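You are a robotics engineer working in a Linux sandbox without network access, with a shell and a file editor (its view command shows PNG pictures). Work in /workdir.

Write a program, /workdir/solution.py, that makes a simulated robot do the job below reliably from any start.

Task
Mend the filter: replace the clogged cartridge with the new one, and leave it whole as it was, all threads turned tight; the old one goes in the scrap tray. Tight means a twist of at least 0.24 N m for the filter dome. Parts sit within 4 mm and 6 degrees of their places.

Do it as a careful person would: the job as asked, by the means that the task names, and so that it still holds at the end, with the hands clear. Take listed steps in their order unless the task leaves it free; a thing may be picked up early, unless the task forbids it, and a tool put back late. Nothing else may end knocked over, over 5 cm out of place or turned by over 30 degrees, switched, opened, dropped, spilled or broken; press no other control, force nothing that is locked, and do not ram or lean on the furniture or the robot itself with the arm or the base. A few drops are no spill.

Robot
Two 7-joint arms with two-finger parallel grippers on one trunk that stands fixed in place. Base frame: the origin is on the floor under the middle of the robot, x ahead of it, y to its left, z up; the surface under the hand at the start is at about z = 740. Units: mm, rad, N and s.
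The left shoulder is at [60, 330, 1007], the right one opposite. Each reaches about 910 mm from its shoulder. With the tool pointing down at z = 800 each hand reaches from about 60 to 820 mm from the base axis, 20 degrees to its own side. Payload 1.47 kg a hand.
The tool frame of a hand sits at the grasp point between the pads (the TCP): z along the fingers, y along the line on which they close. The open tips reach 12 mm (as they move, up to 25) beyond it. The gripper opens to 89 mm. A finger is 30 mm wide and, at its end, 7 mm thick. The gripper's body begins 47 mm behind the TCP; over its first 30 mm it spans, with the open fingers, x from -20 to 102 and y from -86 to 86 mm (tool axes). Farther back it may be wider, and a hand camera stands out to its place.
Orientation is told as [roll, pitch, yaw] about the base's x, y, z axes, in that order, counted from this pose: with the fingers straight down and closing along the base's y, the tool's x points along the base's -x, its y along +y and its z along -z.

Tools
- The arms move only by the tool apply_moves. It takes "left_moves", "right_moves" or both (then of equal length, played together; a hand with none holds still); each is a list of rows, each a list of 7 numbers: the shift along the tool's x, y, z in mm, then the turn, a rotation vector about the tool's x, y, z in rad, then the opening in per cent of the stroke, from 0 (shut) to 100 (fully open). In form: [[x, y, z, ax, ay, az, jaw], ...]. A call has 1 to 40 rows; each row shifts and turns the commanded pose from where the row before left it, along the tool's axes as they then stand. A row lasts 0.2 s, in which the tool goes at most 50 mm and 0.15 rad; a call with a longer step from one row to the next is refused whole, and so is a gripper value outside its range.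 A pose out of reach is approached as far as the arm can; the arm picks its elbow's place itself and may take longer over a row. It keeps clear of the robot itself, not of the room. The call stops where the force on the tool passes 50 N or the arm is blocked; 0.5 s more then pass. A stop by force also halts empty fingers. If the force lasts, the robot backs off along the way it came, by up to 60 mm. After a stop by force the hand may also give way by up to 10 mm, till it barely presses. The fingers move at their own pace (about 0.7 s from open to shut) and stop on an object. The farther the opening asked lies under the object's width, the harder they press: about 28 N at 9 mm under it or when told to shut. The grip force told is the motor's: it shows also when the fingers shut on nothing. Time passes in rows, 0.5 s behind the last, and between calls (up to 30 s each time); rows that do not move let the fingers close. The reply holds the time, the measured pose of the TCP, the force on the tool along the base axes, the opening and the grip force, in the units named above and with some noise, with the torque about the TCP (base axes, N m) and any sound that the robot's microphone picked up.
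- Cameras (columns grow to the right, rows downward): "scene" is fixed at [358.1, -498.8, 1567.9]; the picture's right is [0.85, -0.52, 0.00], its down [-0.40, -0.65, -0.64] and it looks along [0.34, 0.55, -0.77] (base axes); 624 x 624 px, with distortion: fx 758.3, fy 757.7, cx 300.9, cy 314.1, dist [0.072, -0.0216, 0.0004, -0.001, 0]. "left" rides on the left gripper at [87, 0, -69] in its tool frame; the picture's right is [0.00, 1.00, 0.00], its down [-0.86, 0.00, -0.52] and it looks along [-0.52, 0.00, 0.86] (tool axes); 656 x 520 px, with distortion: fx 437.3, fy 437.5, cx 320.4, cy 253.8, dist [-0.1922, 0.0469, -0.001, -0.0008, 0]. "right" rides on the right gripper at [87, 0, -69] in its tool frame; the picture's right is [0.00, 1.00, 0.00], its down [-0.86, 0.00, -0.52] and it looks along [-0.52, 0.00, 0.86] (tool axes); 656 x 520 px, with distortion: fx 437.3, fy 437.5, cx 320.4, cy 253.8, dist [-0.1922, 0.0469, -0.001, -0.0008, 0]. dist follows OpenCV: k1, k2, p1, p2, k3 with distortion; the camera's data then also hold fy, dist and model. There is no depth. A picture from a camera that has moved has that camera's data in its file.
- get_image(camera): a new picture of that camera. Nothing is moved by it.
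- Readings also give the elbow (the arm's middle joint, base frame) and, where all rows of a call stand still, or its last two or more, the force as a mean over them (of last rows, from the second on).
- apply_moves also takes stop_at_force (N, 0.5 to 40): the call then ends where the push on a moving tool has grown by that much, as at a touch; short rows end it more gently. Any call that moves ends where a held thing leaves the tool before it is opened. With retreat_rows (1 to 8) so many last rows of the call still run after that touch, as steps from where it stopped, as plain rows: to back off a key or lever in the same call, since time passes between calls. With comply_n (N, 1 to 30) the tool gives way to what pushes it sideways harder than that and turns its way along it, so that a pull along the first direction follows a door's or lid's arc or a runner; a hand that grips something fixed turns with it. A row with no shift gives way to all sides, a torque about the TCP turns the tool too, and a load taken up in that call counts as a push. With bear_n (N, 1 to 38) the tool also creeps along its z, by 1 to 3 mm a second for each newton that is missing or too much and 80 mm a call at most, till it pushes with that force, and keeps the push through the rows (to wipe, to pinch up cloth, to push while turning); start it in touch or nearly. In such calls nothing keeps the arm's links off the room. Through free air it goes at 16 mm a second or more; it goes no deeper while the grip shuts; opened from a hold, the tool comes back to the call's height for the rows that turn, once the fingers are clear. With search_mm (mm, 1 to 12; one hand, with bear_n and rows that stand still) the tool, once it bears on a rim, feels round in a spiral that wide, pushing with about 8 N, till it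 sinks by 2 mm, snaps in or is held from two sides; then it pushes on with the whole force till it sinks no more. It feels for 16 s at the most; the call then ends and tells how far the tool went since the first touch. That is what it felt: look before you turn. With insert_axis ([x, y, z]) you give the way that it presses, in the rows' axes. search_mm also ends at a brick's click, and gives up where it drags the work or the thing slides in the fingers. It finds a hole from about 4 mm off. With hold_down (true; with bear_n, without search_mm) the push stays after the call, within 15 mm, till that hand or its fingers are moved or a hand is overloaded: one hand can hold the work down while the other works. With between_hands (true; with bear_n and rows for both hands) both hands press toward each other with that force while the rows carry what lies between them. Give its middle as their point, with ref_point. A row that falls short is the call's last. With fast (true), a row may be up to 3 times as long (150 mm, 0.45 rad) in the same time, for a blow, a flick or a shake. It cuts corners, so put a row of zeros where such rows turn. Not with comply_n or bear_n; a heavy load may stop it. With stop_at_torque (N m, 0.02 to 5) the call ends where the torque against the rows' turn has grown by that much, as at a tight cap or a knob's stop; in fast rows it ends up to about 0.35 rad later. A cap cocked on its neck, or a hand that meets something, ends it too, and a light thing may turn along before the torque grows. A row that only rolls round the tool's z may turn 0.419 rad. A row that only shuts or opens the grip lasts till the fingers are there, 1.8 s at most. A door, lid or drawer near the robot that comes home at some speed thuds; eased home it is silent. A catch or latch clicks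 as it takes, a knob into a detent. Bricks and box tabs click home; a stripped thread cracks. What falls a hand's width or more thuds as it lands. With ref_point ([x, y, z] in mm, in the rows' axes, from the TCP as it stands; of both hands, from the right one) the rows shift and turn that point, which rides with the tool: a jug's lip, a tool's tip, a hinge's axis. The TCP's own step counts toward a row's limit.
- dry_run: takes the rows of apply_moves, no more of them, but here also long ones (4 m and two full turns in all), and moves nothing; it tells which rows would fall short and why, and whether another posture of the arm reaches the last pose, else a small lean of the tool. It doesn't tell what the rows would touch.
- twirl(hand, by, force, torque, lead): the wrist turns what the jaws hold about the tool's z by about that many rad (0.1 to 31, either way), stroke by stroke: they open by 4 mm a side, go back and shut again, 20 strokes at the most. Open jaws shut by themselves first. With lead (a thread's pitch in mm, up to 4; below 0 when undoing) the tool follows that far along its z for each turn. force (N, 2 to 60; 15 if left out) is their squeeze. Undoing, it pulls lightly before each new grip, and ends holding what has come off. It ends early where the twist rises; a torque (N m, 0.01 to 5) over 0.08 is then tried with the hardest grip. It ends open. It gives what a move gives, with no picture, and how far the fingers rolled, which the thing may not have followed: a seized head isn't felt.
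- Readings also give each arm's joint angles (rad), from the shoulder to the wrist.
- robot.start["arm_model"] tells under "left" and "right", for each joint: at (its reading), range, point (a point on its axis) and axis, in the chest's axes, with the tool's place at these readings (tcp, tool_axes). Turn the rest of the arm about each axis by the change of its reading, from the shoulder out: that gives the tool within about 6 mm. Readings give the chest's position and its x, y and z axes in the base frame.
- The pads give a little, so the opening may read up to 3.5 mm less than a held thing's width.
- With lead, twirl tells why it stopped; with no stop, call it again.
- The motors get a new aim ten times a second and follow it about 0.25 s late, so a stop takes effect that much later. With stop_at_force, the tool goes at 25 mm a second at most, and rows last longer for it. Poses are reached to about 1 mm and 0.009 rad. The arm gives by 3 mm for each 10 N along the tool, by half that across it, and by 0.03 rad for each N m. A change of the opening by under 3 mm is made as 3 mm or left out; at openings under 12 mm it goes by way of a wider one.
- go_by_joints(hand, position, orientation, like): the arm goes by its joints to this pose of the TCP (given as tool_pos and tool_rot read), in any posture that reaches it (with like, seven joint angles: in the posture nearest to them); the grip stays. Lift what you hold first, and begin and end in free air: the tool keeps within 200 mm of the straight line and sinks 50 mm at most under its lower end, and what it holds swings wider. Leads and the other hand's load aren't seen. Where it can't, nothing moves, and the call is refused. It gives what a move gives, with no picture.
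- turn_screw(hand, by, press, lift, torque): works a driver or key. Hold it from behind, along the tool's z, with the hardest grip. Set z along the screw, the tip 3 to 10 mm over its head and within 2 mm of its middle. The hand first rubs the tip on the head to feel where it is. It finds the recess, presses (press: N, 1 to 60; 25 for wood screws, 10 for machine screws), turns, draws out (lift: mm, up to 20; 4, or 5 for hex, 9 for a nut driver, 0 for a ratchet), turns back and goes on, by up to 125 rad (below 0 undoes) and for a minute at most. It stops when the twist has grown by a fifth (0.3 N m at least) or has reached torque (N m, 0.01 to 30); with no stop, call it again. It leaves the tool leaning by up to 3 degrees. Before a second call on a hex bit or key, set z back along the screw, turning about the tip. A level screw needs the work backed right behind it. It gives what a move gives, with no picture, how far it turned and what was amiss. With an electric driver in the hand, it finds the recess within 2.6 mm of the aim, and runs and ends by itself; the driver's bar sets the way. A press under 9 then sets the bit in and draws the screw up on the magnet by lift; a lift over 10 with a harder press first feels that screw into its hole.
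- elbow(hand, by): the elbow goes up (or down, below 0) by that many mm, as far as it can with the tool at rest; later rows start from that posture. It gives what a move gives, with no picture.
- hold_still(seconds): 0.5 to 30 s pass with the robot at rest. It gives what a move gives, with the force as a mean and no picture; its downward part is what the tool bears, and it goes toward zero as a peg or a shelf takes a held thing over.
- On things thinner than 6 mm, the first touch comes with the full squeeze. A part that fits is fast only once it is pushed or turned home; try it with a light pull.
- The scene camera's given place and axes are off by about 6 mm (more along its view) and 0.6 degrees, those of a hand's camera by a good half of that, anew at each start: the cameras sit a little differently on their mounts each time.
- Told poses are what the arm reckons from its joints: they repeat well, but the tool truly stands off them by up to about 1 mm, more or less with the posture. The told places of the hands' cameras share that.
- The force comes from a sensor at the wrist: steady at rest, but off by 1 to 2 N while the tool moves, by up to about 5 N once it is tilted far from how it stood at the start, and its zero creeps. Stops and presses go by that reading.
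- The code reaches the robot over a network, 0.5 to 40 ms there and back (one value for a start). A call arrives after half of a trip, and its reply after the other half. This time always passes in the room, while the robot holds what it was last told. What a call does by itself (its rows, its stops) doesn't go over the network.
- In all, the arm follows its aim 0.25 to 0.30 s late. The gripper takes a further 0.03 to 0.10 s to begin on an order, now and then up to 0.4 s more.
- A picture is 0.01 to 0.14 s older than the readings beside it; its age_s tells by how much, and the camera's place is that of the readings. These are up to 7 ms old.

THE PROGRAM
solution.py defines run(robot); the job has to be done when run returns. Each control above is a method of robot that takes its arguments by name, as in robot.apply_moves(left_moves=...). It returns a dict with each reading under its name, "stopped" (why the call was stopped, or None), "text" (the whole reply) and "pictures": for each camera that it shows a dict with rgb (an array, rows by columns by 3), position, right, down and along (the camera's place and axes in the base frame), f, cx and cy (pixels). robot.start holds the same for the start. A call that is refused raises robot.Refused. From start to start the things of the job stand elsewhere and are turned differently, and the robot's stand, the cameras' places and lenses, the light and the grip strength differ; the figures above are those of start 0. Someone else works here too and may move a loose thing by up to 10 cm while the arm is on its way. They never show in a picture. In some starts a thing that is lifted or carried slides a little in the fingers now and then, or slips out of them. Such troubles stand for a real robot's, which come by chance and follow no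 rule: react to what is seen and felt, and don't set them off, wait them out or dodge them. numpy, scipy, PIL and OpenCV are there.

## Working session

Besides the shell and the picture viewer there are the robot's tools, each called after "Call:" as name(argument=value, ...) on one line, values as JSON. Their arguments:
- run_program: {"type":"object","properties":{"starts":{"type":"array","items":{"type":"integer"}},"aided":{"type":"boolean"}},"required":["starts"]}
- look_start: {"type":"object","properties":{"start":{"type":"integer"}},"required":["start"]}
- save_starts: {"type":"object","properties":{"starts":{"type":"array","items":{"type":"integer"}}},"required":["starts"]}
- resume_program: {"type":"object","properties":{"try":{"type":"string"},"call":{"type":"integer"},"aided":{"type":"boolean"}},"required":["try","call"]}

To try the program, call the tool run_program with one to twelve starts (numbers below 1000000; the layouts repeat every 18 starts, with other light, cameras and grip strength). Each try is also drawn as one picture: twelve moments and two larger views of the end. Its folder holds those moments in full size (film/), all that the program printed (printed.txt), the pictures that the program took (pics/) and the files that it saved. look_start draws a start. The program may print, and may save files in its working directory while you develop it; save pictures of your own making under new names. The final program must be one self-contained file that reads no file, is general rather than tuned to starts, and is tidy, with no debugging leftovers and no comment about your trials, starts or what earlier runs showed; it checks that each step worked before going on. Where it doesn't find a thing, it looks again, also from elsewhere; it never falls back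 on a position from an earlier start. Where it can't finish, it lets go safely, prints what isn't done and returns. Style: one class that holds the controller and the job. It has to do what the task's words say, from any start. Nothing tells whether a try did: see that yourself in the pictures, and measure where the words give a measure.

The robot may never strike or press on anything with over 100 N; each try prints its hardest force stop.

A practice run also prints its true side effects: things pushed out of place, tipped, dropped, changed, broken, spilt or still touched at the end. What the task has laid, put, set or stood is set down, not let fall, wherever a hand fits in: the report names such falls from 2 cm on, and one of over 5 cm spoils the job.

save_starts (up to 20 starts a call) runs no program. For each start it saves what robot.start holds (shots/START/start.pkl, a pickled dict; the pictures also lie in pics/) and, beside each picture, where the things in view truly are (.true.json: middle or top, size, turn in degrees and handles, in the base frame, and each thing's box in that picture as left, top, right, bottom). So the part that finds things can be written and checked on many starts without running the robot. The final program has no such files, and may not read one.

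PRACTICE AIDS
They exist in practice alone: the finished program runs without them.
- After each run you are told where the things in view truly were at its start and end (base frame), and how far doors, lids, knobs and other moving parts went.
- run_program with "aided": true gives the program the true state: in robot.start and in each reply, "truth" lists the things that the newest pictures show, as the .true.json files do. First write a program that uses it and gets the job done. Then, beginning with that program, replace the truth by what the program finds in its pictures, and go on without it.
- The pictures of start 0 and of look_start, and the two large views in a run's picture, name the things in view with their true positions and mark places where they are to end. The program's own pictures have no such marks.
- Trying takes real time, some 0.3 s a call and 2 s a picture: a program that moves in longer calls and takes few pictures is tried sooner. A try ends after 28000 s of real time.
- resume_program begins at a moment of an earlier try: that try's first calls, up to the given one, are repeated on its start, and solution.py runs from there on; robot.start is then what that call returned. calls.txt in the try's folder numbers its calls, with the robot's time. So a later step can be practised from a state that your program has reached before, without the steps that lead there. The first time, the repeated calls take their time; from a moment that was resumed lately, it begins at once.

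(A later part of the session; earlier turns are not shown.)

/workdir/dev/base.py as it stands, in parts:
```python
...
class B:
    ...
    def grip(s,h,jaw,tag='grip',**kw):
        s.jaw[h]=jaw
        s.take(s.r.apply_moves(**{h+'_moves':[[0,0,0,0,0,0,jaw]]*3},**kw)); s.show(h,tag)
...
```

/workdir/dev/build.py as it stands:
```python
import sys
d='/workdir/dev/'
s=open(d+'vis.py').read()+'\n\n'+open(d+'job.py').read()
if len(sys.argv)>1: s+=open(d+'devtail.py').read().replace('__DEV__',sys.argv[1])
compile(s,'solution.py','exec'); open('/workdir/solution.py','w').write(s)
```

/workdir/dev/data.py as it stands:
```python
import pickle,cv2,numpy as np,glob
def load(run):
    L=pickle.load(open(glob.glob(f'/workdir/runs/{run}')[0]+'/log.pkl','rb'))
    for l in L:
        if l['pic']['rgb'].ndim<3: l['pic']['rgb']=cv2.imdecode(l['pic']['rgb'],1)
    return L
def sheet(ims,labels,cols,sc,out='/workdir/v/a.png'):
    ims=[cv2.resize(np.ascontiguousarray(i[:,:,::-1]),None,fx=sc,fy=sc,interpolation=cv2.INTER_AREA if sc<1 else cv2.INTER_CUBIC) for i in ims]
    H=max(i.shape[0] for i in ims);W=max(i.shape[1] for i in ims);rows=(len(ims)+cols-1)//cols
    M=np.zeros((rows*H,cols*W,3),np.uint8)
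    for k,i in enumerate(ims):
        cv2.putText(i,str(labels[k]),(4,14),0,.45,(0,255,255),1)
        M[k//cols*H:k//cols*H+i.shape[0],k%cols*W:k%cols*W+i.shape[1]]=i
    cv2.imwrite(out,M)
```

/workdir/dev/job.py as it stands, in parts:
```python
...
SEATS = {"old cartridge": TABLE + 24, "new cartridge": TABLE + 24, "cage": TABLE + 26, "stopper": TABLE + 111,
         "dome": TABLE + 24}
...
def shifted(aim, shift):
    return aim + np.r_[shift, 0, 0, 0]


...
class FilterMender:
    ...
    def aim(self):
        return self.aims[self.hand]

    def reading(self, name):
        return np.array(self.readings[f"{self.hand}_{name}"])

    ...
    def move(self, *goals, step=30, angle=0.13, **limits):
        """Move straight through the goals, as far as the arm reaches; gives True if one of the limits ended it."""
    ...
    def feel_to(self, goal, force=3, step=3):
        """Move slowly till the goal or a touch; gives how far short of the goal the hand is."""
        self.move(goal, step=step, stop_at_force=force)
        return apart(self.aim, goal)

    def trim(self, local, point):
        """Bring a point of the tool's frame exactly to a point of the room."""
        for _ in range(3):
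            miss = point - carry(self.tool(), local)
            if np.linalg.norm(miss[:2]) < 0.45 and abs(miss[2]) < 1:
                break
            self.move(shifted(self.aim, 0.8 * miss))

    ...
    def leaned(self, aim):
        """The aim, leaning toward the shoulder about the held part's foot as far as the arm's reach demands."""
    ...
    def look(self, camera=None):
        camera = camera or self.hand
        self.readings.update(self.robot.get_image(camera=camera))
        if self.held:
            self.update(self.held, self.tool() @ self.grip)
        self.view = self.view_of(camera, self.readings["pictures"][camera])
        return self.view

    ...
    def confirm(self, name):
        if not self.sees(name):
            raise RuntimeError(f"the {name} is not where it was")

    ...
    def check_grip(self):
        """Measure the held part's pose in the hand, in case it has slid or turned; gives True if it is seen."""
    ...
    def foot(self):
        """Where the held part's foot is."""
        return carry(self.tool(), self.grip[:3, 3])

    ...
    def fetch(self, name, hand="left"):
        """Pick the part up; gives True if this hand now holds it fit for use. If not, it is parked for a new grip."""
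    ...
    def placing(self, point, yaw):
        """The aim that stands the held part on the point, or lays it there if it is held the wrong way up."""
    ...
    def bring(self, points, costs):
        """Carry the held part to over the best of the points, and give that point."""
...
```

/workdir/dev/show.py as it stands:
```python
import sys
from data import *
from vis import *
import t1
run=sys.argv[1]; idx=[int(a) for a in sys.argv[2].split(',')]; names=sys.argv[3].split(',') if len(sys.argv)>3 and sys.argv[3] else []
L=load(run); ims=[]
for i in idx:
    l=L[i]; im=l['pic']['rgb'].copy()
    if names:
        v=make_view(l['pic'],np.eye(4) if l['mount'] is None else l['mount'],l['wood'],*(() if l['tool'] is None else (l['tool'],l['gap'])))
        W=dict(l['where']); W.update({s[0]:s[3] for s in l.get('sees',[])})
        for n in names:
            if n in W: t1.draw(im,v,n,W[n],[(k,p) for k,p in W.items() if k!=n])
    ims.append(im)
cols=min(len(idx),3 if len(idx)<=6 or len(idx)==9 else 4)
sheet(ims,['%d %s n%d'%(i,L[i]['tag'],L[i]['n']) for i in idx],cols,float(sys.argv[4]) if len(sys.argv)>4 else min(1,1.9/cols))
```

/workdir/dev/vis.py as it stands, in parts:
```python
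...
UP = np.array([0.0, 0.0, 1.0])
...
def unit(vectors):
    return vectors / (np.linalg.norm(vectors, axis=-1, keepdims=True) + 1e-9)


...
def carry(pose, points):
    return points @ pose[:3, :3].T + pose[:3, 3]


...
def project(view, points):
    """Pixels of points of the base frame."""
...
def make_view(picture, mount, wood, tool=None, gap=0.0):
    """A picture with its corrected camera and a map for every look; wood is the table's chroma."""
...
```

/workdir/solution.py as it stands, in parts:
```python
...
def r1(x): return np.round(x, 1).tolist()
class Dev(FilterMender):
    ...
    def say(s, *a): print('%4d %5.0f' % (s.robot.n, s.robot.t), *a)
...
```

```bash
cd /workdir && grep -E "=====|TRUTH|RESULT|twirl\]|CRASH|Error" runs/031_start65/printed.txt | cut -c1-150; echo; awk '$1>=286 && $1<=470' runs/029_start63/printed.txt | grep -v -E "travel|best_fit|STEP check|sees (dome|new|tray|old)" | cut -c1-165 | awk 'NR<=16 || NR>38' | head -70
```

```text
  52     0 ===== 10 True
  61   188 TRUTH base [530.0, -30.0, 810.0] -148.0 dome [564.0, 1.0, 851.0] 162.0
      [63 twirl] fingers rolled: -5.411 | strokes: 2 | stopped: it has come off its thread and is still held
  65   201 TRUTH base [530.0, -31.0, 810.0] -148.0 dome [564.0, 1.0, 868.0] 86.0
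  65   201 RESULT True
  72   211 ===== 40 True
  81   227 TRUTH base [530.0, -31.0, 810.0] -148.0 dome [564.0, 1.0, 851.0] 89.0
      [83 twirl] fingers rolled: -5.411 | strokes: 2 | stopped: it has come off its thread and is still held
  85   241 TRUTH base [530.0, -30.0, 810.0] -148.0 dome [564.0, 1.0, 870.0] 13.0
  85   241 RESULT True
  92   250 ===== 70 True
 101   266 TRUTH base [530.0, -30.0, 810.0] -148.0 dome [564.0, 1.0, 851.0] 14.0
      [103 twirl] fingers rolled: -5.411 | strokes: 2 | stopped: it has come off its thread and is still held
 105   280 TRUTH base [530.0, -31.0, 810.0] -148.0 dome [564.0, 2.0, 870.0] -62.0
 105   280 RESULT True
 112   290 ===== 20 True
 123   309 TRUTH base [530.0, -31.0, 810.0] -148.0 dome [565.0, 1.0, 851.0] -61.0
      [125 twirl] fingers rolled: -5.411 | strokes: 2 | stopped: it has come off its thread and is still held
 127   322 TRUTH base [530.0, -31.0, 810.0] -148.0 dome [564.0, 1.0, 869.0] -138.0
 127   322 RESULT True
 134   332 ===== 90 True
 144   349 TRUTH base [530.0, -31.0, 810.0] -148.0 dome [565.0, 1.0, 851.0] -138.0
      [146 twirl] fingers rolled: -5.411 | strokes: 2 | stopped: it has come off its thread and is still held
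 148   364 TRUTH base [530.0, -30.0, 810.0] -148.0 dome [564.0, 0.0, 869.0] 146.0
 148   364 RESULT True

 286   593   pic82 sees cage True sh 0.66/0.69 ag 0.40 at [735.5, 215.7, 766.0] tilt 0.0 moved [0.7, -0.2, 0.0] ERR [0.5, -0.3, 0.7] tilt 0/0
 286   593 STEP mount stopper
 290   603   pic83 sees stopper True sh 0.82/0.90 ag 0.95 at [489.8, 444.1, 746.1] tilt 63.1 moved [-0.3, 0.5, 0.9] ERR [0.8, 0.1, 0.4] tilt 63/63
 291   606   feel [483.0, 469.9, 768.1] short 0.5 F [-0.4, 0.0, 0.9] 
 292   606   pic84 sees stopper True sh 0.83/0.87 ag 0.93 at [489.7, 444.6, 746.2] tilt 63.1 moved [-0.0, 0.5, 0.0] ERR [0.7, 0.6, 0.4] tilt 63/63
 294   609   shut 27.7 [483.5, 470.6, 767.8, -0.08, -0.02, 4.96] F [-0.4, -0.2, 0.7]
 295   610   feel [483.6, 470.4, 779.2] short 0.6 F [-0.2, -0.2, 0.6] foot [490.4, 444.5, 757.6]
 297   612   pic85 sees stopper True sh 0.89/0.95 ag 0.69 at [490.5, 444.1, 775.8] tilt 63.2 moved [0.4, -0.3, 0.0] ERR [0.4, 0.1, 1.0] tilt 63/63
 300   618   pic86 sees stopper True sh 0.90/0.99 ag 0.69 at [738.5, 219.8, 898.4] tilt 0.5 moved [-0.0, 1.6, 0.0] ERR [0.5, 0.9, 1.3] tilt 1/1
 300   618   pic86 sees base True sh 0.58/0.58 ag 0.40 at [734.8, 216.9, 739.9] tilt 0.0 moved [-0.0, 0.9, 0.0] ERR [-0.1, 1.1, -0.1] tilt 0/0
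 301   621   feel [729.1, 219.9, 904.7] short 1.3 F [0.0, -0.3, 0.5] foot [734.2, 216.9, 870.8]
 305   626   feel [729.3, 219.7, 898.7] short 17.3 F [-0.1, -0.3, 0.3] foot [734.4, 216.7, 864.8]
 306   626   feel [731.3, 220.8, 903.7] short 0.7 F [-0.2, -0.4, -0.1] foot [736.4, 217.8, 869.8]
 310   631   feel [730.6, 221.0, 898.1] short 16.5 F [0.0, -0.1, -0.1] foot [735.7, 218.0, 864.2]
 311   632   feel [729.9, 218.8, 905.1] short 1.0 F [-0.3, -0.1, -0.2] foot [735.0, 215.8, 871.2]
 312   634   feel [730.3, 219.2, 897.9] short 16.0 F [-0.1, -0.2, 0.9] foot [735.5, 216.1, 864.0]
 352   686   feel [500.2, 359.8, 775.6] short 10.2 F [-0.3, 0.2, 1.0] foot [499.8, 354.9, 742.1]
 356   690   pic88 sees stopper True sh 0.75/0.94 ag 0.85 at [499.2, 355.1, 742.2] tilt 0.0 moved [-0.7, 0.3, -1.8] ERR [0.2, 1.1, 2.1] tilt 0/0
 358   695   pic89 sees base True sh 0.68/0.68 ag 0.81 at [734.8, 216.0, 740.0] tilt 0.0 moved [0.0, -0.9, 0.0] ERR [0.0, 0.4, -0.0] tilt 0/0
 362   702   pic91 sees cage True sh 0.71/0.71 ag 0.40 at [732.9, 216.6, 766.1] tilt 0.0 moved [-2.6, 0.9, 0.0] ERR [-0.1, -0.4, 0.7] tilt 0/0
 364   706   pic92 sees stopper True sh 0.74/0.90 ag 0.92 at [498.4, 354.8, 740.1] tilt 2.0 moved [-0.8, -0.3, -2.1] ERR [-0.4, 0.3, -0.1] tilt 2/0
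 364   706 STEP mount stopper
 367   709   pic93 sees stopper True sh 0.80/0.85 ag 0.94 at [498.5, 354.2, 740.1] tilt 2.0 moved [0.1, -0.6, 0.0] ERR [-0.3, -0.2, -0.1] tilt 2/0
 368   712   feel [499.0, 353.6, 781.3] short 1.1 F [-0.1, 0.2, 0.6] 
 369   712   pic94 sees stopper True sh 0.66/0.69 ag 1.00 at [498.9, 354.3, 740.0] tilt 2.0 moved [0.4, 0.1, -0.0] ERR [0.1, -0.1, -0.1] tilt 2/0
 371   715   shut 27.3 [499.7, 352.8, 782.3, 0.0, 0.0, 1.16] F [-0.4, 0.5, 0.6]
 372   716   feel [499.2, 352.5, 794.4] short 0.6 F [-0.4, 0.4, 0.7] foot [499.5, 353.5, 752.1]
 374   718   pic95 sees stopper True sh 0.62/0.78 ag 0.81 at [501.4, 356.4, 767.9] tilt 4.0 moved [1.4, 2.5, -1.9] ERR [1.2, 2.4, -2.3] tilt 4/0
 377   724   pic96 sees stopper True sh 0.78/0.78 ag 0.74 at [732.3, 216.2, 896.8] tilt 0.7 moved [-0.6, -0.1, -0.0] ERR [2.2, 1.1, -2.4] tilt 1/3
 377   724   pic96 sees base True sh 0.69/0.69 ag 0.80 at [734.9, 215.8, 739.9] tilt 0.0 moved [0.1, -0.2, -0.0] ERR [0.1, 0.2, -0.1] tilt 0/0
 378   726   feel [732.4, 216.4, 914.6] short 0.2 F [-0.3, 0.4, 0.5] foot [732.8, 216.7, 870.3]
 379   727   feel [732.3, 216.6, 909.2] short 17.9 F [-0.4, 0.3, 1.0] foot [732.6, 216.8, 864.9]
 380   728   feel [733.1, 217.0, 913.8] short 1.0 F [-0.2, 0.7, 0.2] foot [733.4, 217.2, 869.5]
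 381   729   feel [733.4, 216.8, 906.4] short 15.9 F [0.0, 0.4, 1.3] foot [733.8, 217.1, 862.1]
 382   731   feel [733.6, 216.8, 906.4] short 14.1 F [0.0, 0.3, 1.2] foot [733.9, 217.0, 862.1]
 386   736   pic97 sees stopper False sh 0.23/0.30 ag 0.57 at [733.9, 216.9, 862.1] tilt 0.0 moved [0.0, 0.0, 0.0] ERR [-4.1, -1.1, 1.9] tilt 0/40
 388   738   pic98 sees stopper False sh 0.23/0.24 ag 0.76 at [733.9, 216.9, 862.1] tilt 0.0 moved [0.0, 0.0, 0.0] ERR [-4.1, -1.1, 1.9] tilt 0/40
 388   738  locate stopper
 398   757  located stopper True pic103 [729.7, 215.0, 863.9] ERR [0.1, -0.8, 0.6] tilt 39/40
 398   757 STEP mount stopper
 401   766   pic104 sees stopper True sh 0.62/0.76 ag 0.98 at [733.9, 215.9, 860.0] tilt 27.9 moved [4.3, 0.8, -3.8] ERR [2.1, -0.2, -1.7] tilt 28/40
 402   769   feel [746.9, 218.7, 893.2] short 5.0 F [-0.6, -0.4, 5.7] 
 403   769   pic105 sees stopper True sh 0.36/0.97 ag 0.90 at [738.5, 214.1, 862.9] tilt 27.9 moved [4.6, -1.7, 2.9] ERR [3.7, 0.0, 0.2] tilt 28/42
 407   775   shut 28.1 [751.2, 219.3, 895.5, 0.07, -0.29, 3.39] F [-0.2, 1.3, 12.5]
 408   776   feel [749.0, 219.1, 896.5] short 11.2 F [-0.3, 0.3, 0.5] foot [735.5, 215.9, 864.0]
 408   776 RECOVER
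 413   787   pic106 sees base True sh 0.67/0.67 ag 0.83 at [734.8, 216.1, 739.9] tilt 0.0 moved [-0.1, 0.3, 0.0] ERR [0.0, 0.5, -0.1] tilt 0/0
 417   793   pic108 sees cage True sh 0.61/0.63 ag 0.41 at [735.1, 215.0, 766.1] tilt 0.0 moved [2.2, -1.7, 0.0] ERR [0.1, 0.0, 0.7] tilt 0/0
 419   796   pic109 sees stopper False sh 0.16/0.18 ag 0.24 at [740.7, 212.5, 862.9] tilt 27.9 moved [0.0, 0.0, 0.0] ERR [11.9, -6.6, 0.2] tilt 28/41
 419   796  locate stopper
 429   815  located stopper True pic114 [734.4, 211.4, 864.0] ERR [0.2, -0.5, -0.5] tilt 41/41
 429   815 STEP mount stopper
 432   822   pic115 sees stopper True sh 0.71/0.82 ag 0.90 at [734.6, 211.5, 865.5] tilt 41.2 moved [0.2, 0.1, 1.5] ERR [0.4, -0.4, 1.0] tilt 41/41
 433   825   feel [736.9, 239.3, 896.9] short 0.3 F [-0.6, 0.7, 0.7] 
 434   825   pic116 sees stopper True sh 0.74/0.75 ag 1.00 at [734.6, 211.4, 865.5] tilt 41.2 moved [0.0, -0.1, -0.0] ERR [0.6, -0.5, 0.9] tilt 41/41
 438   830   shut 27.3 [737.8, 238.9, 897.1, -0.72, 0.06, 1.48] F [-0.4, 0.6, 0.7]
 439   831   feel [737.7, 239.1, 909.4] short 0.4 F [-0.2, 0.5, 0.5] foot [735.3, 211.6, 877.8]
 441   833   pic117 sees stopper True sh 0.68/0.82 ag 0.74 at [735.3, 212.5, 897.7] tilt 37.9 moved [-0.3, 0.9, -3.4] ERR [0.4, -0.1, -2.4] tilt 38/41
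 444   836   pic118 sees stopper True sh 0.61/0.77 ag 0.68 at [735.5, 215.0, 895.9] tilt 0.1 moved [0.5, 0.2, -1.0] ERR [0.5, 1.9, -2.3] tilt 0/4
 444   836   pic118 sees base True sh 0.75/0.75 ag 0.77 at [734.9, 215.7, 739.9] tilt 0.0 moved [0.1, -0.3, -0.0] ERR [0.1, 0.1, -0.1] tilt 0/0
 445   838   feel [734.3, 214.2, 916.4] short 1.2 F [-0.2, 0.5, 1.0] foot [735.7, 214.9, 871.4]
 447   840   feel [733.8, 214.2, 909.6] short 18.4 F [-0.3, 0.6, 1.1] foot [735.0, 214.9, 864.6]
 448   841   feel [733.7, 215.2, 914.8] short 0.8 F [-0.4, 0.6, 0.3] foot [735.0, 215.9, 869.8]
 450   844   feel [734.6, 215.6, 906.8] short 15.2 F [-0.4, 0.5, 1.0] foot [735.8, 216.3, 861.8]
 451   846   feel [735.4, 215.2, 906.9] short 13.9 F [-0.3, 1.0, 0.9] foot [737.1, 215.8, 861.9]
 455   850   pic119 sees stopper False sh 0.22/0.27 ag 0.54 at [737.0, 215.8, 861.9] tilt 0.0 moved [0.0, 0.0, 0.0] ERR [4.0, -4.2, 0.7] tilt 0/41
 457   854   pic120 sees stopper False sh 0.31/0.34 ag 0.40 at [737.0, 215.8, 861.9] tilt 0.0 moved [0.0, 0.0, 0.0] ERR [4.0, -4.2, 0.7] tilt 0/41
 457   854  locate stopper
 467   873  located stopper True pic125 [736.5, 211.6, 863.7] ERR [0.6, 0.1, -0.7] tilt 40/41
 467   873 STEP mount stopper
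```

```bash
cd /workdir/dev && python3 - <<'EOF'
from data import *
from vis import *
L=load('029_start63'); ims=[]; lab=[]
for i,n in ((84,'stopper'),(86,'stopper'),(91,'cage'),(96,'stopper'),(97,'stopper'),(116,'stopper')):
    l=L[i]; v=make_view(l['pic'],l['mount'],l['wood'],l['tool'],l['gap']); p=l['where'][n]
    c=project(v,carry(p,np.array([0,0,100. if n=='cage' else 8]))).astype(int)
    im=np.pad(l['pic']['rgb'],((150,150),(150,150),(0,0)))[c[1]+50:c[1]+250,c[0]+50:c[0]+250]
    ims.append((255*(im/255.)**.7).astype(np.uint8)); lab.append(i)
sheet(ims,lab,3,2.0)
EOF
```

```text
(no output)
```

View /workdir/v/a.png

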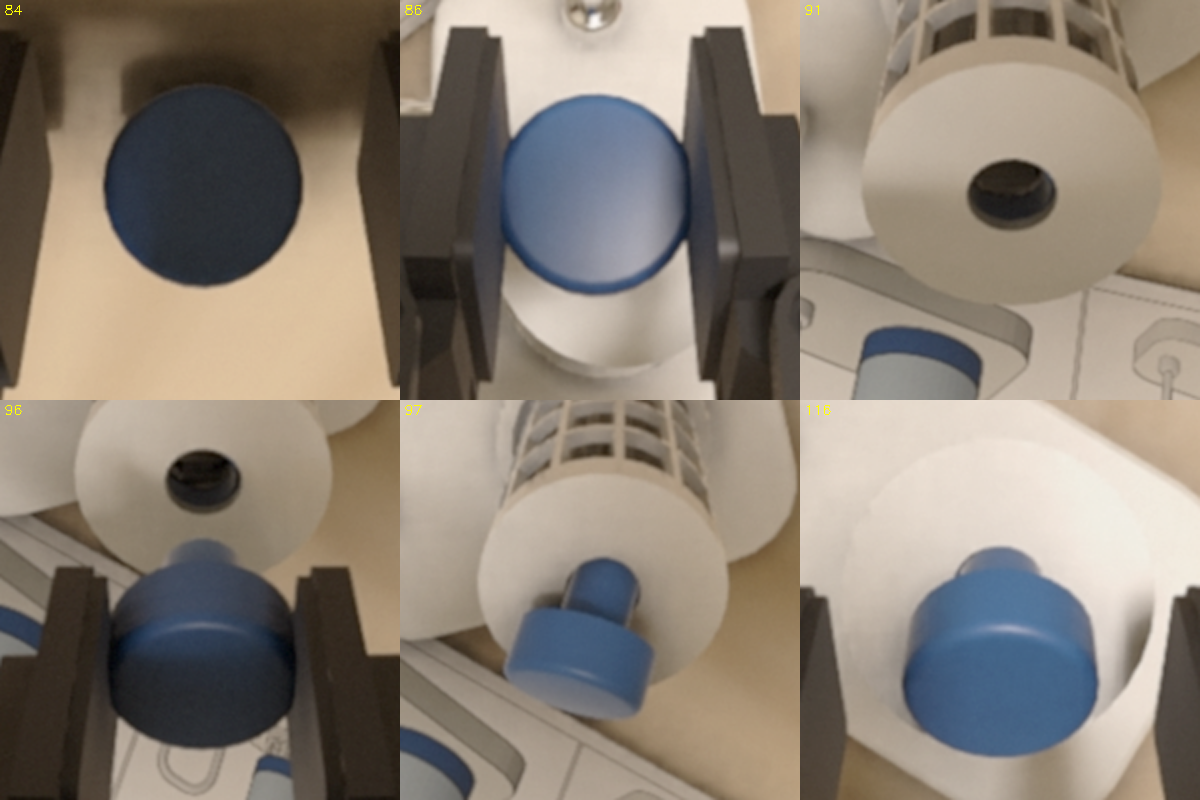

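```bash
cd /workdir && cat > dev/x3.py <<'EOF'
j.step='x'
rng=np.random.default_rng(1)
def tr():
    j.look(); t=j.robot.truth; j.say('TRUTH',[(k[:8],t[k]['centre'],t[k]['tilt']) for k in ('water filter','cartridge cage','new cartridge','sealing stopper') if k in t])
def rep(t): j.say('R',t,r1(j.foot()),'F',j.reading('wrist_force').tolist())
j.fetch('stopper')
j.bring([carry(j.where['cage'],98.2*UP)],[0]); j.check_grip(); j.confirm('base'); tr()
rim=carry(j.where['cage'],98.2*UP)
for k in range(8):
    off=np.zeros(2) if k==0 else rng.uniform(-1.5,1.5,2)
    above=rim+np.r_[off,7]
    j.say('=====',k,r1(off))
    j.feel_to(j.leaned(j.placing(above,j.aim[5])),force=5,step=6); j.trim(j.grip[:3,3],above)
    j.feel_to(shifted(j.aim,(SEATS['stopper']-4-above[2])*UP)); rep('touch')
    for r in (1.5,2.5,3.5):
        if j.foot()[2]<rim[2]-6: break
        c=j.aim.copy()
        ring=[shifted(c,[r*min(1,a/3)*np.cos(a),r*min(1,a/3)*np.sin(a),-0.8]) for a in np.arange(1,19)*np.pi/6]
        j.move(*ring,shifted(c,-0.8*UP)); rep('rub %.1f'%r)
        j.feel_to(shifted(j.aim,(SEATS['stopper']-4-j.foot()[2])*UP),force=5); rep('push')
        if j.foot()[2]>rim[2]-6: j.move(shifted(j.aim,0.3*UP))
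    tr()
    j.feel_to(shifted(j.aim,(rim[2]+1.5-j.foot()[2])*UP),force=6)
    d=unit(rng.normal(size=2))*3.5
    j.move(shifted(j.aim,np.r_[d,0]),step=1); j.move(shifted(j.aim,np.r_[-0.4*d,0]),step=1); j.move(shifted(j.aim,10*UP))
EOF
python3 dev/build.py "dict(resume=('029_start63',286),exp='x3.py')"
```

```text
(no output)
```

Call:
resume_program(try="029_start63", call=286, aided=true)

```text
start 63: the program ran to its end; ended at 863 s after 150 calls; force stops 0; side effects: wf cage is still touched; wf plug is still touched; picture: runs/032_start63/film.png
truly, at the start (base frame, mm): water filter middle [743.0, 174.0, 810.0], turned -91.0 degrees; new cartridge middle [662.0, 399.0, 794.0], turned 113.0 degrees; cartridge cage middle [735.0, 220.0, 816.0], turned -91.0 degrees; sealing stopper middle [735.0, 220.0, 865.0], turned -91.0 degrees; filter dome middle [735.0, 220.0, 841.0], turned -91.0 degrees; clogged cartridge middle [735.0, 220.0, 814.0], turned -91.0 degrees; scrap top [664.0, -172.0, 744.0], turned -95.0 degrees
truly, at the end (base frame, mm): water filter middle [777.0, 195.0, 810.0], turned -37.0 degrees; new cartridge middle [735.0, 217.0, 814.0], turned 107.0 degrees; cartridge cage middle [735.0, 218.0, 832.0], turned -65.0 degrees; sealing stopper middle [736.0, 217.0, 888.0], turned -178.0 degrees; clogged cartridge middle [665.0, -172.0, 794.0], turned -69.0 degrees; scrap top [664.0, -172.0, 744.0], turned -95.0 degrees; filter leaflet middle [940.0, 188.0, 873.0], turned -89.0 degrees; steel dish middle [662.0, 399.0, 745.0], turned -67.0 degrees; scrap tray middle [664.0, -172.0, 760.0], turned -95.0 degrees; network plug middle [616.0, -338.0, 746.0], turned 90.0 degrees; bottom letter boxes door middle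 [597.0, -506.0, 1070.0], turned to 0.0 degrees (shut 0.0, open 105.0); network plug middle [616.0, -382.0, 746.0], turned 90.0 degrees; power plug middle [618.0, -438.0, 745.0], turned 90.0 degrees; teal t-shirt middle [679.0, 633.0, 781.0], its own corners (two of the hem, then the upper outer ends) [[744.0, 633.0, 746.0], [682.0, 631.0, 746.0], [645.0, 727.0, 746.0], [730.0, 552.0, 746.0]], the middle of its top edge [604.0, 662.0, 751.0], 18% lying open; blue network lead middle [748.0, -360.0, 743.0]; washing tub middle [765.0, 640.0, 777.0], turned 0.0 degrees
truly, parts that move: bottom letter boxes door turns from 0 (shut) to 105 (open) degrees: 0 at the start, 0 to 0 on the way, 0 at the end
```

```bash
cd /workdir && grep -E "=====|TRUTH| R |CRASH|Error" runs/032_start63/printed.txt | cut -c1-190
```

```text
 302   619 TRUTH [('water fi', [777.0, 195.0, 810.0], 0), ('cartridg', [735.0, 216.0, 816.0], 0), ('new cart', [735.0, 217.0, 814.0], 0), ('sealing ', [737.0, 220.0, 911.0], 0)]
 302   619 ===== 0 [0.0, 0.0]
 304   623 R touch [735.5, 215.3, 864.5] F [0.0, -0.2, -0.1]
 305   628 R rub 1.5 [735.1, 215.8, 864.4] F [0.0, -0.3, 0.4]
 306   629 R push [735.7, 215.6, 863.2] F [0.1, -0.3, 0.4]
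 308   635 R rub 2.5 [735.1, 215.4, 862.9] F [-0.6, -0.2, 0.1]
 309   636 R push [735.3, 215.3, 862.8] F [-0.2, -0.1, 0.6]
 311   642 R rub 3.5 [734.7, 215.6, 862.1] F [-0.4, -0.1, 0.1]
 312   643 R push [735.7, 215.3, 861.5] F [-0.2, 0.1, 0.5]
 314   644 TRUTH [('water fi', [777.0, 195.0, 810.0], 0), ('cartridg', [734.0, 216.0, 817.0], 0), ('new cart', [734.0, 216.0, 814.0], 0), ('sealing ', [735.0, 215.0, 874.0], 0)]
 318   650 ===== 1 [-1.1, 1.3]
 320   652 R touch [734.3, 217.3, 861.3] F [-0.2, 0.1, 1.3]
 321   657 R rub 1.5 [734.0, 217.8, 861.1] F [0.3, 0.2, 2.9]
 322   658 R push [734.1, 217.9, 859.7] F [-0.1, 0.1, 0.1]
 324   664 R rub 2.5 [734.0, 217.4, 860.1] F [0.1, 0.0, 0.5]
 325   665 R push [734.9, 217.3, 859.5] F [-0.1, 0.2, 0.9]
 327   671 R rub 3.5 [733.8, 217.6, 859.7] F [0.6, -0.1, 3.2]
 328   672 R push [734.7, 217.5, 859.4] F [0.3, -0.3, 1.4]
 330   673 TRUTH [('water fi', [777.0, 195.0, 810.0], 0), ('cartridg', [733.0, 218.0, 817.0], 0), ('new cart', [734.0, 217.0, 814.0], 0), ('sealing ', [733.0, 217.0, 872.0], 0)]
 334   679 ===== 2 [1.0, -0.3]
 337   683 R touch [735.8, 216.0, 859.3] F [-0.4, 0.1, 1.0]
 338   688 R rub 1.5 [735.0, 216.3, 859.6] F [-0.2, 0.7, 3.2]
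 339   689 R push [735.3, 215.9, 859.7] F [-0.5, 0.5, 2.0]
 341   695 R rub 2.5 [735.1, 216.5, 859.7] F [-0.8, 0.8, 4.2]
 342   696 R push [735.2, 216.6, 859.7] F [-0.3, 0.5, 2.6]
 344   702 R rub 3.5 [735.0, 216.9, 859.6] F [-1.0, 0.9, 4.1]
 345   703 R push [735.6, 216.4, 859.6] F [-0.8, 0.0, 1.9]
 347   704 TRUTH [('water fi', [777.0, 195.0, 810.0], 0), ('cartridg', [734.0, 217.0, 817.0], 1), ('new cart', [735.0, 216.0, 814.0], 1), ('sealing ', [735.0, 216.0, 872.0], 0)]
 351   710 ===== 3 [0.8, 0.1]
 353   712 R touch [735.5, 215.7, 859.7] F [-0.2, -0.1, 1.1]
 354   717 R rub 1.5 [735.3, 215.9, 859.6] F [-0.5, 0.0, 1.1]
 355   718 R push [735.5, 215.8, 859.6] F [-0.5, 0.1, 1.1]
 357   724 R rub 2.5 [734.8, 215.4, 859.6] F [-1.1, 0.1, 2.9]
 358   725 R push [734.8, 215.2, 859.6] F [-0.6, 0.2, 1.2]
 360   731 R rub 3.5 [734.5, 216.2, 859.4] F [-0.8, 0.8, 3.4]
 361   732 R push [735.4, 215.5, 859.4] F [-0.4, 0.8, 1.5]
 363   734 TRUTH [('water fi', [777.0, 195.0, 810.0], 0), ('cartridg', [734.0, 216.0, 817.0], 1), ('new cart', [735.0, 216.0, 814.0], 1), ('sealing ', [735.0, 215.0, 872.0], 0)]
 367   739 ===== 4 [-0.6, -0.1]
 372   745 R touch [734.5, 215.8, 859.5] F [-0.2, -0.1, 1.1]
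 373   750 R rub 1.5 [734.2, 216.6, 859.3] F [-0.1, 0.9, 3.2]
 374   751 R push [734.6, 216.2, 859.3] F [-0.2, 0.4, 1.4]
 376   757 R rub 2.5 [734.4, 216.0, 859.6] F [-0.4, 0.9, 3.3]
 377   758 R push [734.3, 215.7, 859.5] F [-0.4, 0.5, 1.8]
 379   764 R rub 3.5 [734.0, 216.8, 859.6] F [0.1, 0.7, 3.1]
 380   766 R push [734.6, 216.5, 859.6] F [-0.3, 0.5, 2.3]
 382   767 TRUTH [('water fi', [777.0, 195.0, 810.0], 0), ('cartridg', [733.0, 216.0, 817.0], 0), ('new cart', [734.0, 216.0, 814.0], 0), ('sealing ', [734.0, 216.0, 872.0], 0)]
 386   772 ===== 5 [-0.9, -0.7]
 388   775 R touch [734.6, 214.5, 859.6] F [-0.2, 0.2, 1.0]
 389   780 R rub 1.5 [733.7, 215.5, 859.4] F [-0.5, 0.1, 3.4]
 390   781 R push [733.8, 215.1, 859.4] F [-0.5, 0.5, 2.3]
 392   787 R rub 2.5 [733.6, 215.4, 859.4] F [0.0, 0.9, 3.2]
 393   788 R push [733.7, 215.6, 859.4] F [-0.5, 0.5, 2.0]
 395   794 R rub 3.5 [733.7, 215.8, 859.4] F [0.0, 0.9, 3.0]
 396   795 R push [734.0, 215.4, 859.4] F [-0.4, 0.3, 1.6]
 398   796 TRUTH [('water fi', [777.0, 195.0, 810.0], 0), ('cartridg', [733.0, 216.0, 817.0], 1), ('new cart', [734.0, 216.0, 814.0], 1), ('sealing ', [734.0, 215.0, 872.0], 0)]
 402   802 ===== 6 [-0.0, 1.4]
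 404   804 R touch [734.8, 216.6, 859.6] F [-0.4, 0.2, 0.7]
 405   809 R rub 1.5 [734.4, 217.6, 859.4] F [-0.5, 0.4, 3.3]
 406   810 R push [734.4, 217.7, 859.4] F [-0.6, 0.2, 1.6]
 408   816 R rub 2.5 [734.8, 217.6, 859.4] F [0.0, 0.3, 3.6]
 409   818 R push [734.7, 218.1, 859.4] F [-0.4, -0.1, 2.1]
 411   824 R rub 3.5 [734.7, 217.6, 859.5] F [0.0, 0.3, 2.5]
 412   825 R push [735.0, 217.9, 859.4] F [-0.2, 0.0, 1.4]
 414   826 TRUTH [('water fi', [777.0, 195.0, 810.0], 0), ('cartridg', [733.0, 218.0, 817.0], 0), ('new cart', [735.0, 216.0, 814.0], 0), ('sealing ', [734.0, 217.0, 872.0], 1)]
 418   831 ===== 7 [0.1, -0.7]
 422   836 R touch [735.3, 214.6, 859.8] F [-0.1, 0.4, 1.1]
 423   841 R rub 1.5 [734.5, 215.5, 859.6] F [-0.6, 0.7, 1.5]
 424   842 R push [735.2, 214.8, 859.6] F [-0.2, 0.3, 1.3]
 426   848 R rub 2.5 [734.9, 215.1, 859.6] F [-0.6, 0.7, 3.3]
 427   849 R push [735.1, 214.8, 859.6] F [-0.2, 0.5, 1.3]
 429   855 R rub 3.5 [734.5, 215.7, 859.7] F [-0.9, 1.2, 3.5]
 430   856 R push [734.6, 215.5, 859.6] F [-0.4, 0.9, 1.6]
 432   858 TRUTH [('water fi', [777.0, 195.0, 810.0], 0), ('cartridg', [733.0, 216.0, 817.0], 1), ('new cart', [735.0, 216.0, 814.0], 1), ('sealing ', [735.0, 215.0, 872.0], 1)]
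```

```bash
cd /workdir; ls runs/032_start63/film | head -20; awk '$1>=314 && $1<=320' runs/032_start63/printed.txt | cut -c1-150; tail -8 runs/032_start63/printed.txt | cut -c1-170; cd dev; python3 - <<'EOF'
from data import *
L=load('032_start63'); print(len(L))
import glob
f=sorted(glob.glob('/workdir/runs/032_start63/film/*'))
ims=[L[i]['pic']['rgb'] for i in (3,5,len(L)-1)]
sheet(ims,[3,5,'last'],3,0.7)
EOF
```

```text
00_0s.png
01_23s.png
02_47s.png
03_72s.png
04_175s.png
05_232s.png
06_292s.png
07_364s.png
08_453s.png
09_566s.png
10_707s.png
11_863s.png
 314   644 TRUTH [('water fi', [777.0, 195.0, 810.0], 0), ('cartridg', [734.0, 216.0, 817.0], 0), ('new cart', [734.0, 216.0, 814.0], 0), ('sealing ',
 315   645   feel [729.6, 219.5, 899.7] short 0.4 F [0.1, -0.1, -0.1] foot [735.4, 215.7, 865.9]
 318   650 ===== 1 [-1.1, 1.3]
 319   650   feel [728.4, 220.9, 905.4] short 0.4 F [0.0, 0.2, 0.2] foot [734.3, 217.0, 871.6]
 320   652   feel [728.4, 221.2, 895.1] short 13.9 F [-0.2, 0.1, 1.3] foot [734.3, 217.3, 861.3]
 320   652 R touch [734.3, 217.3, 861.3] F [-0.2, 0.1, 1.3]
 427   849 R push [735.1, 214.8, 859.6] F [-0.2, 0.5, 1.3]
 429   855 R rub 3.5 [734.5, 215.7, 859.7] F [-0.9, 1.2, 3.5]
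 430   856   feel [728.8, 219.3, 893.4] short 12.6 F [-0.4, 0.9, 1.6] foot [734.6, 215.5, 859.6]
 430   856 R push [734.6, 215.5, 859.6] F [-0.4, 0.9, 1.6]
 432   858 TRUTH [('water fi', [777.0, 195.0, 810.0], 0), ('cartridg', [733.0, 216.0, 817.0], 1), ('new cart', [735.0, 216.0, 814.0], 1), ('sealing ', [735.0, 215.0, 872.
 433   859   feel [729.1, 219.6, 899.8] short 0.4 F [-0.4, 0.5, -0.3] foot [734.9, 215.8, 866.0]
real 574 s cpu 3
                                                                                                                                                                          
13
```

View /workdir/runs/032_start63/film.png

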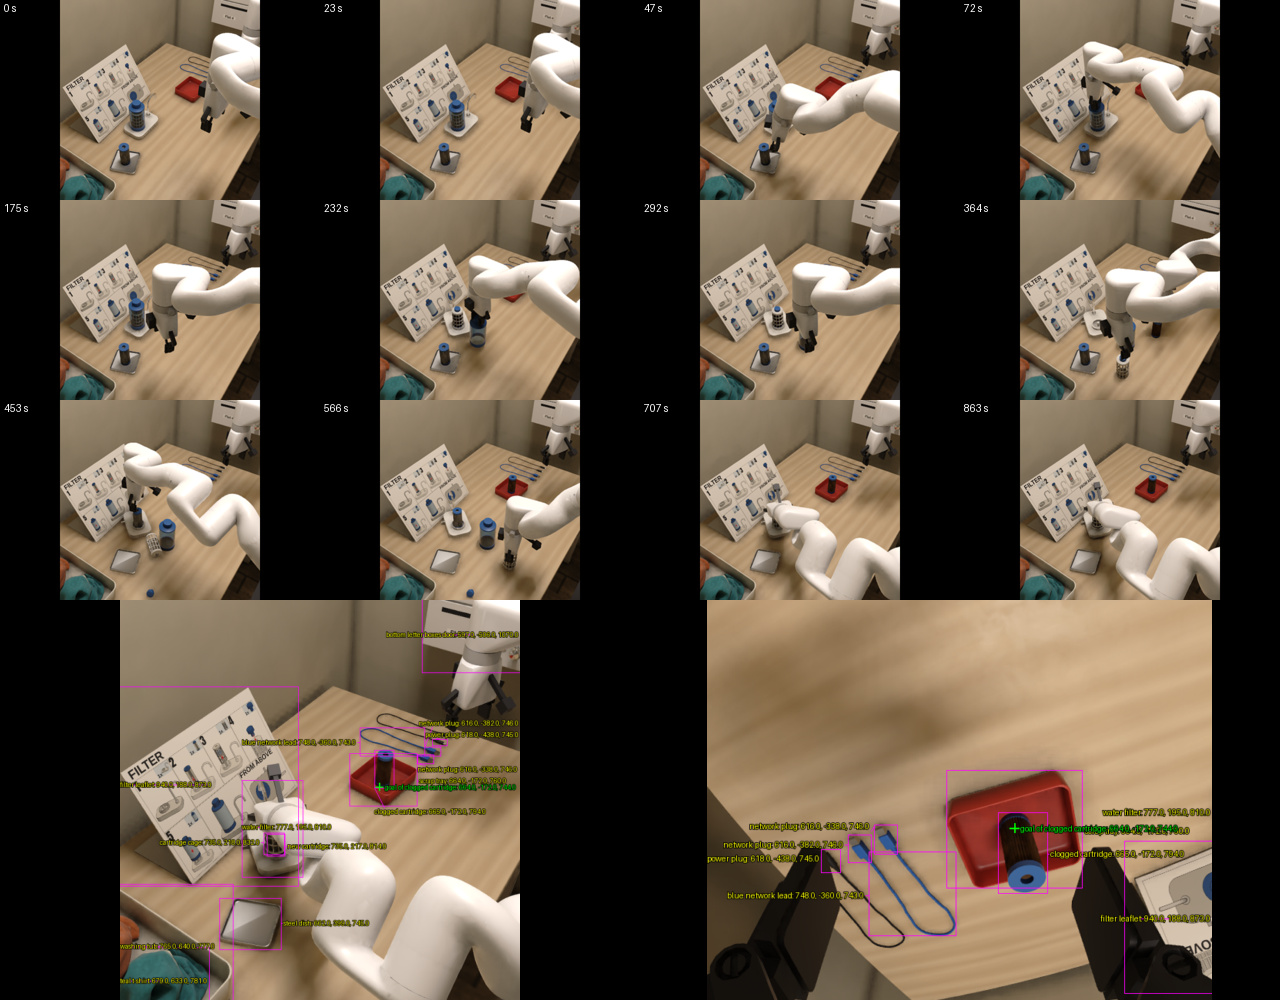

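```bash
cd /workdir
for r in 029_start62:565:587 029_start63:665:702; do IFS=: read a b c <<<"$r"; echo "== $a"; awk -v b=$b -v c=$c '$1>=b && $1<=c' runs/$a/printed.txt | grep -E "feel|sees stopper|shut" | cut -c1-160 | tail -12; done; cd dev; python3 - <<'EOF'
import pickle,glob,numpy as np
for d in sorted(glob.glob('/workdir/runs/02[39]_start*')+glob.glob('/workdir/runs/020_start13')):
    L=pickle.load(open(d+'/log.pkl','rb')); out=[]; last=None
    for i,l in enumerate(L):
        s=l['truth'].get('sealing stopper'); c=l['truth'].get('cartridge cage')
        if s and c and np.linalg.norm(np.subtract(s['centre'],c['centre'])[:2])<9 and c['tilt']<10 and 40<s['centre'][2]-c['centre'][2]<64 and l['held']!='stopper':
            v=(int(s['centre'][2]-c['centre'][2]),s['tilt'],int((s['yaw']-c['yaw'])%360))
            if last is None or np.abs(np.subtract(v,last)).max()>4: out.append('%d:%d/%d/%d'%(i,*v)); last=v
    print(d[-11:],' '.join(out))
EOF
grep -h -o '"name": "sealing stopper".\{0,200\}' /workdir/shots/9/pics/*.true.json /workdir/shots/9/*.json 2>/dev/null | head -1; python3 -c "
import pickle;L=pickle.load(open('/workdir/runs/029_start63/log.pkl','rb'));print(L[84]['truth']['sealing stopper'],L[91]['truth']['cartridge cage'])"
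```

```text
== 029_start62
 565  1165   pic202 sees stopper True sh 0.85/0.92 ag 0.92 at [540.1, 165.5, 740.9] tilt 3.9 moved [-1.9, -1.2, -0.0] ERR [-1.3, -0.8, 0.7] tilt 4/0
 568  1171   pic203 sees stopper True sh 0.75/0.86 ag 0.93 at [541.7, 166.7, 739.9] tilt 2.1 moved [1.6, 1.3, -1.0] ERR [0.2, -0.3, -0.3] tilt 2/0
 569  1174   feel [542.3, 166.8, 782.1] short 1.0 F [0.5, -0.1, -0.2] 
 570  1174   pic204 sees stopper True sh 0.69/0.75 ag 1.00 at [541.6, 166.8, 739.8] tilt 2.1 moved [-0.1, 0.1, -0.0] ERR [0.1, -0.2, -0.3] tilt 2/0
 574  1179   shut 27.6 [542.2, 167.1, 781.1, 0.0, 0.0, 2.57] F [0.5, 0.1, -0.4]
 575  1180   feel [542.9, 166.8, 793.1] short 0.8 F [0.7, 0.1, -0.6] foot [542.5, 166.9, 751.8]
 577  1182   pic205 sees stopper True sh 0.69/0.80 ag 0.68 at [540.8, 169.0, 768.9] tilt 3.6 moved [-1.2, 1.9, -1.3] ERR [-0.5, 0.5, -1.3] tilt 4/0
 580  1186   pic206 sees stopper True sh 0.73/0.76 ag 0.68 at [590.9, -3.4, 896.8] tilt 0.1 moved [-0.3, 0.3, -0.0] ERR [-0.0, 0.5, -1.4] tilt 0/3
 581  1188   feel [589.9, -3.1, 913.3] short 0.8 F [0.8, -0.2, -0.2] foot [590.3, -2.9, 870.7]
 582  1190   feel [589.7, -2.9, 903.9] short 13.6 F [0.6, 0.2, -1.0] foot [590.0, -2.8, 861.3]
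 583  1191   feel [589.9, -2.9, 893.5] short 2.9 F [0.4, 0.3, 2.5] foot [590.4, -2.8, 850.9]
 587  1196   pic207 sees stopper True sh 0.83/0.88 ag 0.93 at [590.7, -2.3, 851.0] tilt 0.0 moved [0.3, 0.5, 0.0] ERR [0.7, 0.7, -1.1] tilt 0/4
== 029_start63
 677  1158   pic166 sees stopper True sh 0.55/0.71 ag 0.73 at [733.2, 215.8, 898.9] tilt 4.5 moved [-1.7, -1.4, 1.7] ERR [-1.4, -0.2, 0.7] tilt 5/5
 680  1165   pic167 sees stopper True sh 0.73/0.76 ag 0.76 at [736.2, 216.4, 898.2] tilt 0.4 moved [0.7, 1.3, -0.0] ERR [1.2, 1.3, 1.0] tilt 0/2
 681  1167   feel [732.7, 215.0, 913.2] short 2.8 F [-0.3, 2.2, 3.7] foot [735.5, 216.1, 872.8]
 685  1171   feel [732.6, 213.6, 908.8] short 22.4 F [-1.0, 2.0, 0.0] foot [735.4, 214.8, 868.4]
 686  1172   feel [732.5, 214.1, 910.4] short 1.1 F [-0.6, 1.8, 0.0] foot [734.9, 215.1, 870.0]
 690  1177   feel [733.3, 215.1, 904.0] short 16.9 F [-1.1, 2.0, 0.7] foot [735.8, 216.1, 863.6]
 691  1178   feel [732.2, 212.7, 910.6] short 0.2 F [-0.9, 3.0, -0.6] foot [734.7, 213.8, 870.2]
 692  1180   feel [732.0, 212.7, 905.1] short 17.7 F [-1.3, 2.2, 0.9] foot [734.5, 213.7, 864.7]
 693  1180   feel [732.1, 214.1, 910.5] short 0.9 F [-0.9, 1.6, -0.1] foot [734.6, 214.9, 870.1]
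 697  1186   feel [732.1, 215.7, 894.1] short 6.2 F [-0.6, 1.8, 0.9] foot [734.6, 216.7, 853.7]
 698  1187   feel [733.0, 215.1, 893.5] short 5.2 F [-1.7, 2.2, 5.9] foot [735.9, 216.1, 853.1]
 702  1192   pic168 sees stopper True sh 0.95/0.96 ag 1.00 at [735.3, 215.9, 853.1] tilt 0.0 moved [-0.5, -0.1, -0.0] ERR [1.3, 0.9, -0.1] tilt 0/1
020_start13 0:49/0/0
023_start54 14:49/0/0 433:57/4/318 438:52/1/317
023_start55 16:49/0/359 25:49/0/0 30:49/0/357 446:57/4/278
023_start56 14:49/0/0 19:49/0/359 277:58/2/352 302:57/0/344
023_start57 16:49/0/0
023_start58 0:49/0/0 16:49/0/359
023_start59 0:49/0/0 19:49/0/359
023_start60 17:49/0/0
023_start61 0:49/0/0
029_start62 14:49/0/0 207:50/4/127
029_start63 0:49/0/0 97:58/40/157 106:59/41/175 130:59/41/100 141:59/40/110 163:55/4/138
029_start64 14:49/0/0
029_start65 20:49/0/0
029_start66 14:49/0/0
029_start67 0:49/0/0 48:48/1/12
"name": "sealing stopper", "centre": [735.0, 220.0, 865.0], "size": [28.0, 28.0, 28.0], "yaw": -91.0, "tilt": 0, "foot_top_z": [851.0, 879.0], "box": [247, 433, 266, 437]}, {"name": "filter dome", "centre": [735.0, 220.0, 841
{'name': 'sealing stopper', 'centre': [486.0, 456.0, 752.0], 'size': [28.0, 28.0, 28.0], 'yaw': -5.0, 'tilt': 63, 'foot_top_z': [728.0, 775.0]} {'name': 'cartridge cage', 'centre': [733.0, 217.0, 816.0], 'size': [51.0, 51.0, 101.0], 'yaw': -60.0, 'tilt': 0, 'foot_top_z': [766.0, 867.0]}
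```

```bash
cd /workdir && awk '$1>=419 && $1<=532' runs/029_start62/printed.txt | grep -E "feel|sees stopper|shut" | cut -c1-150 | head -30; cd dev; python3 - <<'EOF'
from data import *
L=load('029_start62')
print([(i,l['n']) for i,l in enumerate(L) if 419<=l['n']<=430])
EOF
python3 show.py 029_start62 156,157,109 stopper 0.7
```

```text
 422   935   pic156 sees stopper True sh 0.59/0.86 ag 0.93 at [713.5, 207.9, 746.6] tilt 61.4 moved [-1.5, -0.8, 2.2] ERR [-1.0, -0.3, 1.2] tilt 61/63
 423   938   feel [691.9, 194.7, 771.5] short 3.3 F [-0.2, -0.2, 3.5] 
 424   938   pic157 sees stopper True sh 0.72/0.96 ag 0.95 at [713.1, 207.1, 744.9] tilt 58.8 moved [-0.4, -0.8, -1.6] ERR [-1.1, -0.8, 0.1] tilt 59/6
 428   943   shut 27.6 [693.5, 196.3, 770.5, 0.05, -0.08, 0.53] F [-0.4, 1.9, 10.5]
 429   944   feel [689.9, 194.6, 773.9] short 9.5 F [0.6, -0.1, -0.8] foot [709.0, 205.7, 748.1]
 441   966   pic161 sees stopper True sh 0.78/0.82 ag 0.92 at [713.8, 208.1, 744.9] tilt 58.8 moved [0.6, 0.9, 0.0] ERR [0.1, -0.2, 0.1] tilt 59/63
 444   968   pic162 sees stopper True sh 0.85/0.85 ag 0.93 at [714.0, 207.6, 744.9] tilt 58.8 moved [0.2, -0.5, -0.0] ERR [0.2, -0.4, 0.1] tilt 59/63
 445   971   feel [693.8, 198.6, 774.7] short 6.9 F [0.7, 0.1, 0.3] 
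 456   990   pic166 sees stopper True sh 0.83/0.84 ag 0.92 at [713.9, 207.5, 744.9] tilt 58.8 moved [-0.1, -0.0, -0.0] ERR [0.2, -0.4, 0.1] tilt 59/63
 459   992   pic167 sees stopper True sh 0.84/0.84 ag 0.93 at [713.8, 207.4, 744.9] tilt 58.8 moved [-0.1, -0.1, 0.0] ERR [0.0, -0.5, 0.1] tilt 59/63
 460   995   feel [694.4, 198.0, 775.1] short 7.4 F [0.1, 0.1, 1.3] 
 471  1014   pic171 sees stopper True sh 0.83/0.83 ag 0.92 at [714.2, 207.5, 744.9] tilt 58.8 moved [0.4, 0.1, 0.0] ERR [0.4, -0.4, 0.1] tilt 59/63
 474  1016   pic172 sees stopper True sh 0.77/0.82 ag 0.94 at [713.8, 207.4, 744.9] tilt 58.8 moved [-0.4, -0.0, 0.0] ERR [-0.0, -0.5, 0.1] tilt 59/63
 475  1019   feel [692.9, 197.6, 773.5] short 7.3 F [0.2, -0.2, 0.6] 
 486  1037   pic176 sees stopper True sh 0.81/0.81 ag 0.92 at [713.9, 207.4, 744.9] tilt 58.8 moved [0.1, -0.0, 0.0] ERR [0.1, -0.4, 0.1] tilt 59/63
 489  1040   pic177 sees stopper True sh 0.80/0.84 ag 0.94 at [713.7, 207.5, 745.0] tilt 58.8 moved [-0.2, 0.1, 0.0] ERR [-0.0, -0.4, 0.1] tilt 59/63
 490  1042   feel [692.4, 197.0, 773.7] short 7.3 F [0.5, -0.4, 0.8] 
 501  1061   pic181 sees stopper True sh 0.83/0.84 ag 0.92 at [713.8, 207.7, 745.0] tilt 58.8 moved [0.1, 0.2, 0.0] ERR [-0.0, -0.1, 0.1] tilt 59/63
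 504  1063   pic182 sees stopper True sh 0.75/0.85 ag 0.93 at [712.4, 206.8, 746.4] tilt 58.8 moved [-1.3, -0.9, 1.4] ERR [-1.4, -1.1, 1.5] tilt 59/63
 505  1066   feel [690.1, 196.7, 774.0] short 5.8 F [0.5, 0.1, 1.3] 
 506  1066   pic183 sees stopper True sh 0.55/0.89 ag 0.95 at [712.3, 206.0, 744.4] tilt 57.0 moved [-0.2, -0.8, -2.0] ERR [-1.4, -1.5, -0.1] tilt 57/
 510  1071   shut 27.9 [692.7, 190.3, 774.2, 0.05, -0.08, 0.43] F [-1.6, -3.7, 18.8]
 511  1072   feel [689.8, 194.8, 775.0] short 12.4 F [2.2, -1.2, 4.9] foot [711.7, 204.6, 744.9]
 522  1091   pic187 sees stopper False sh 0.25/0.26 ag 0.59 at [712.3, 206.0, 744.4] tilt 57.0 moved [0.0, 0.0, 0.0] ERR [3.6, 9.5, -2.1] tilt 57/94
[(155, 419), (156, 422), (157, 424)]
```

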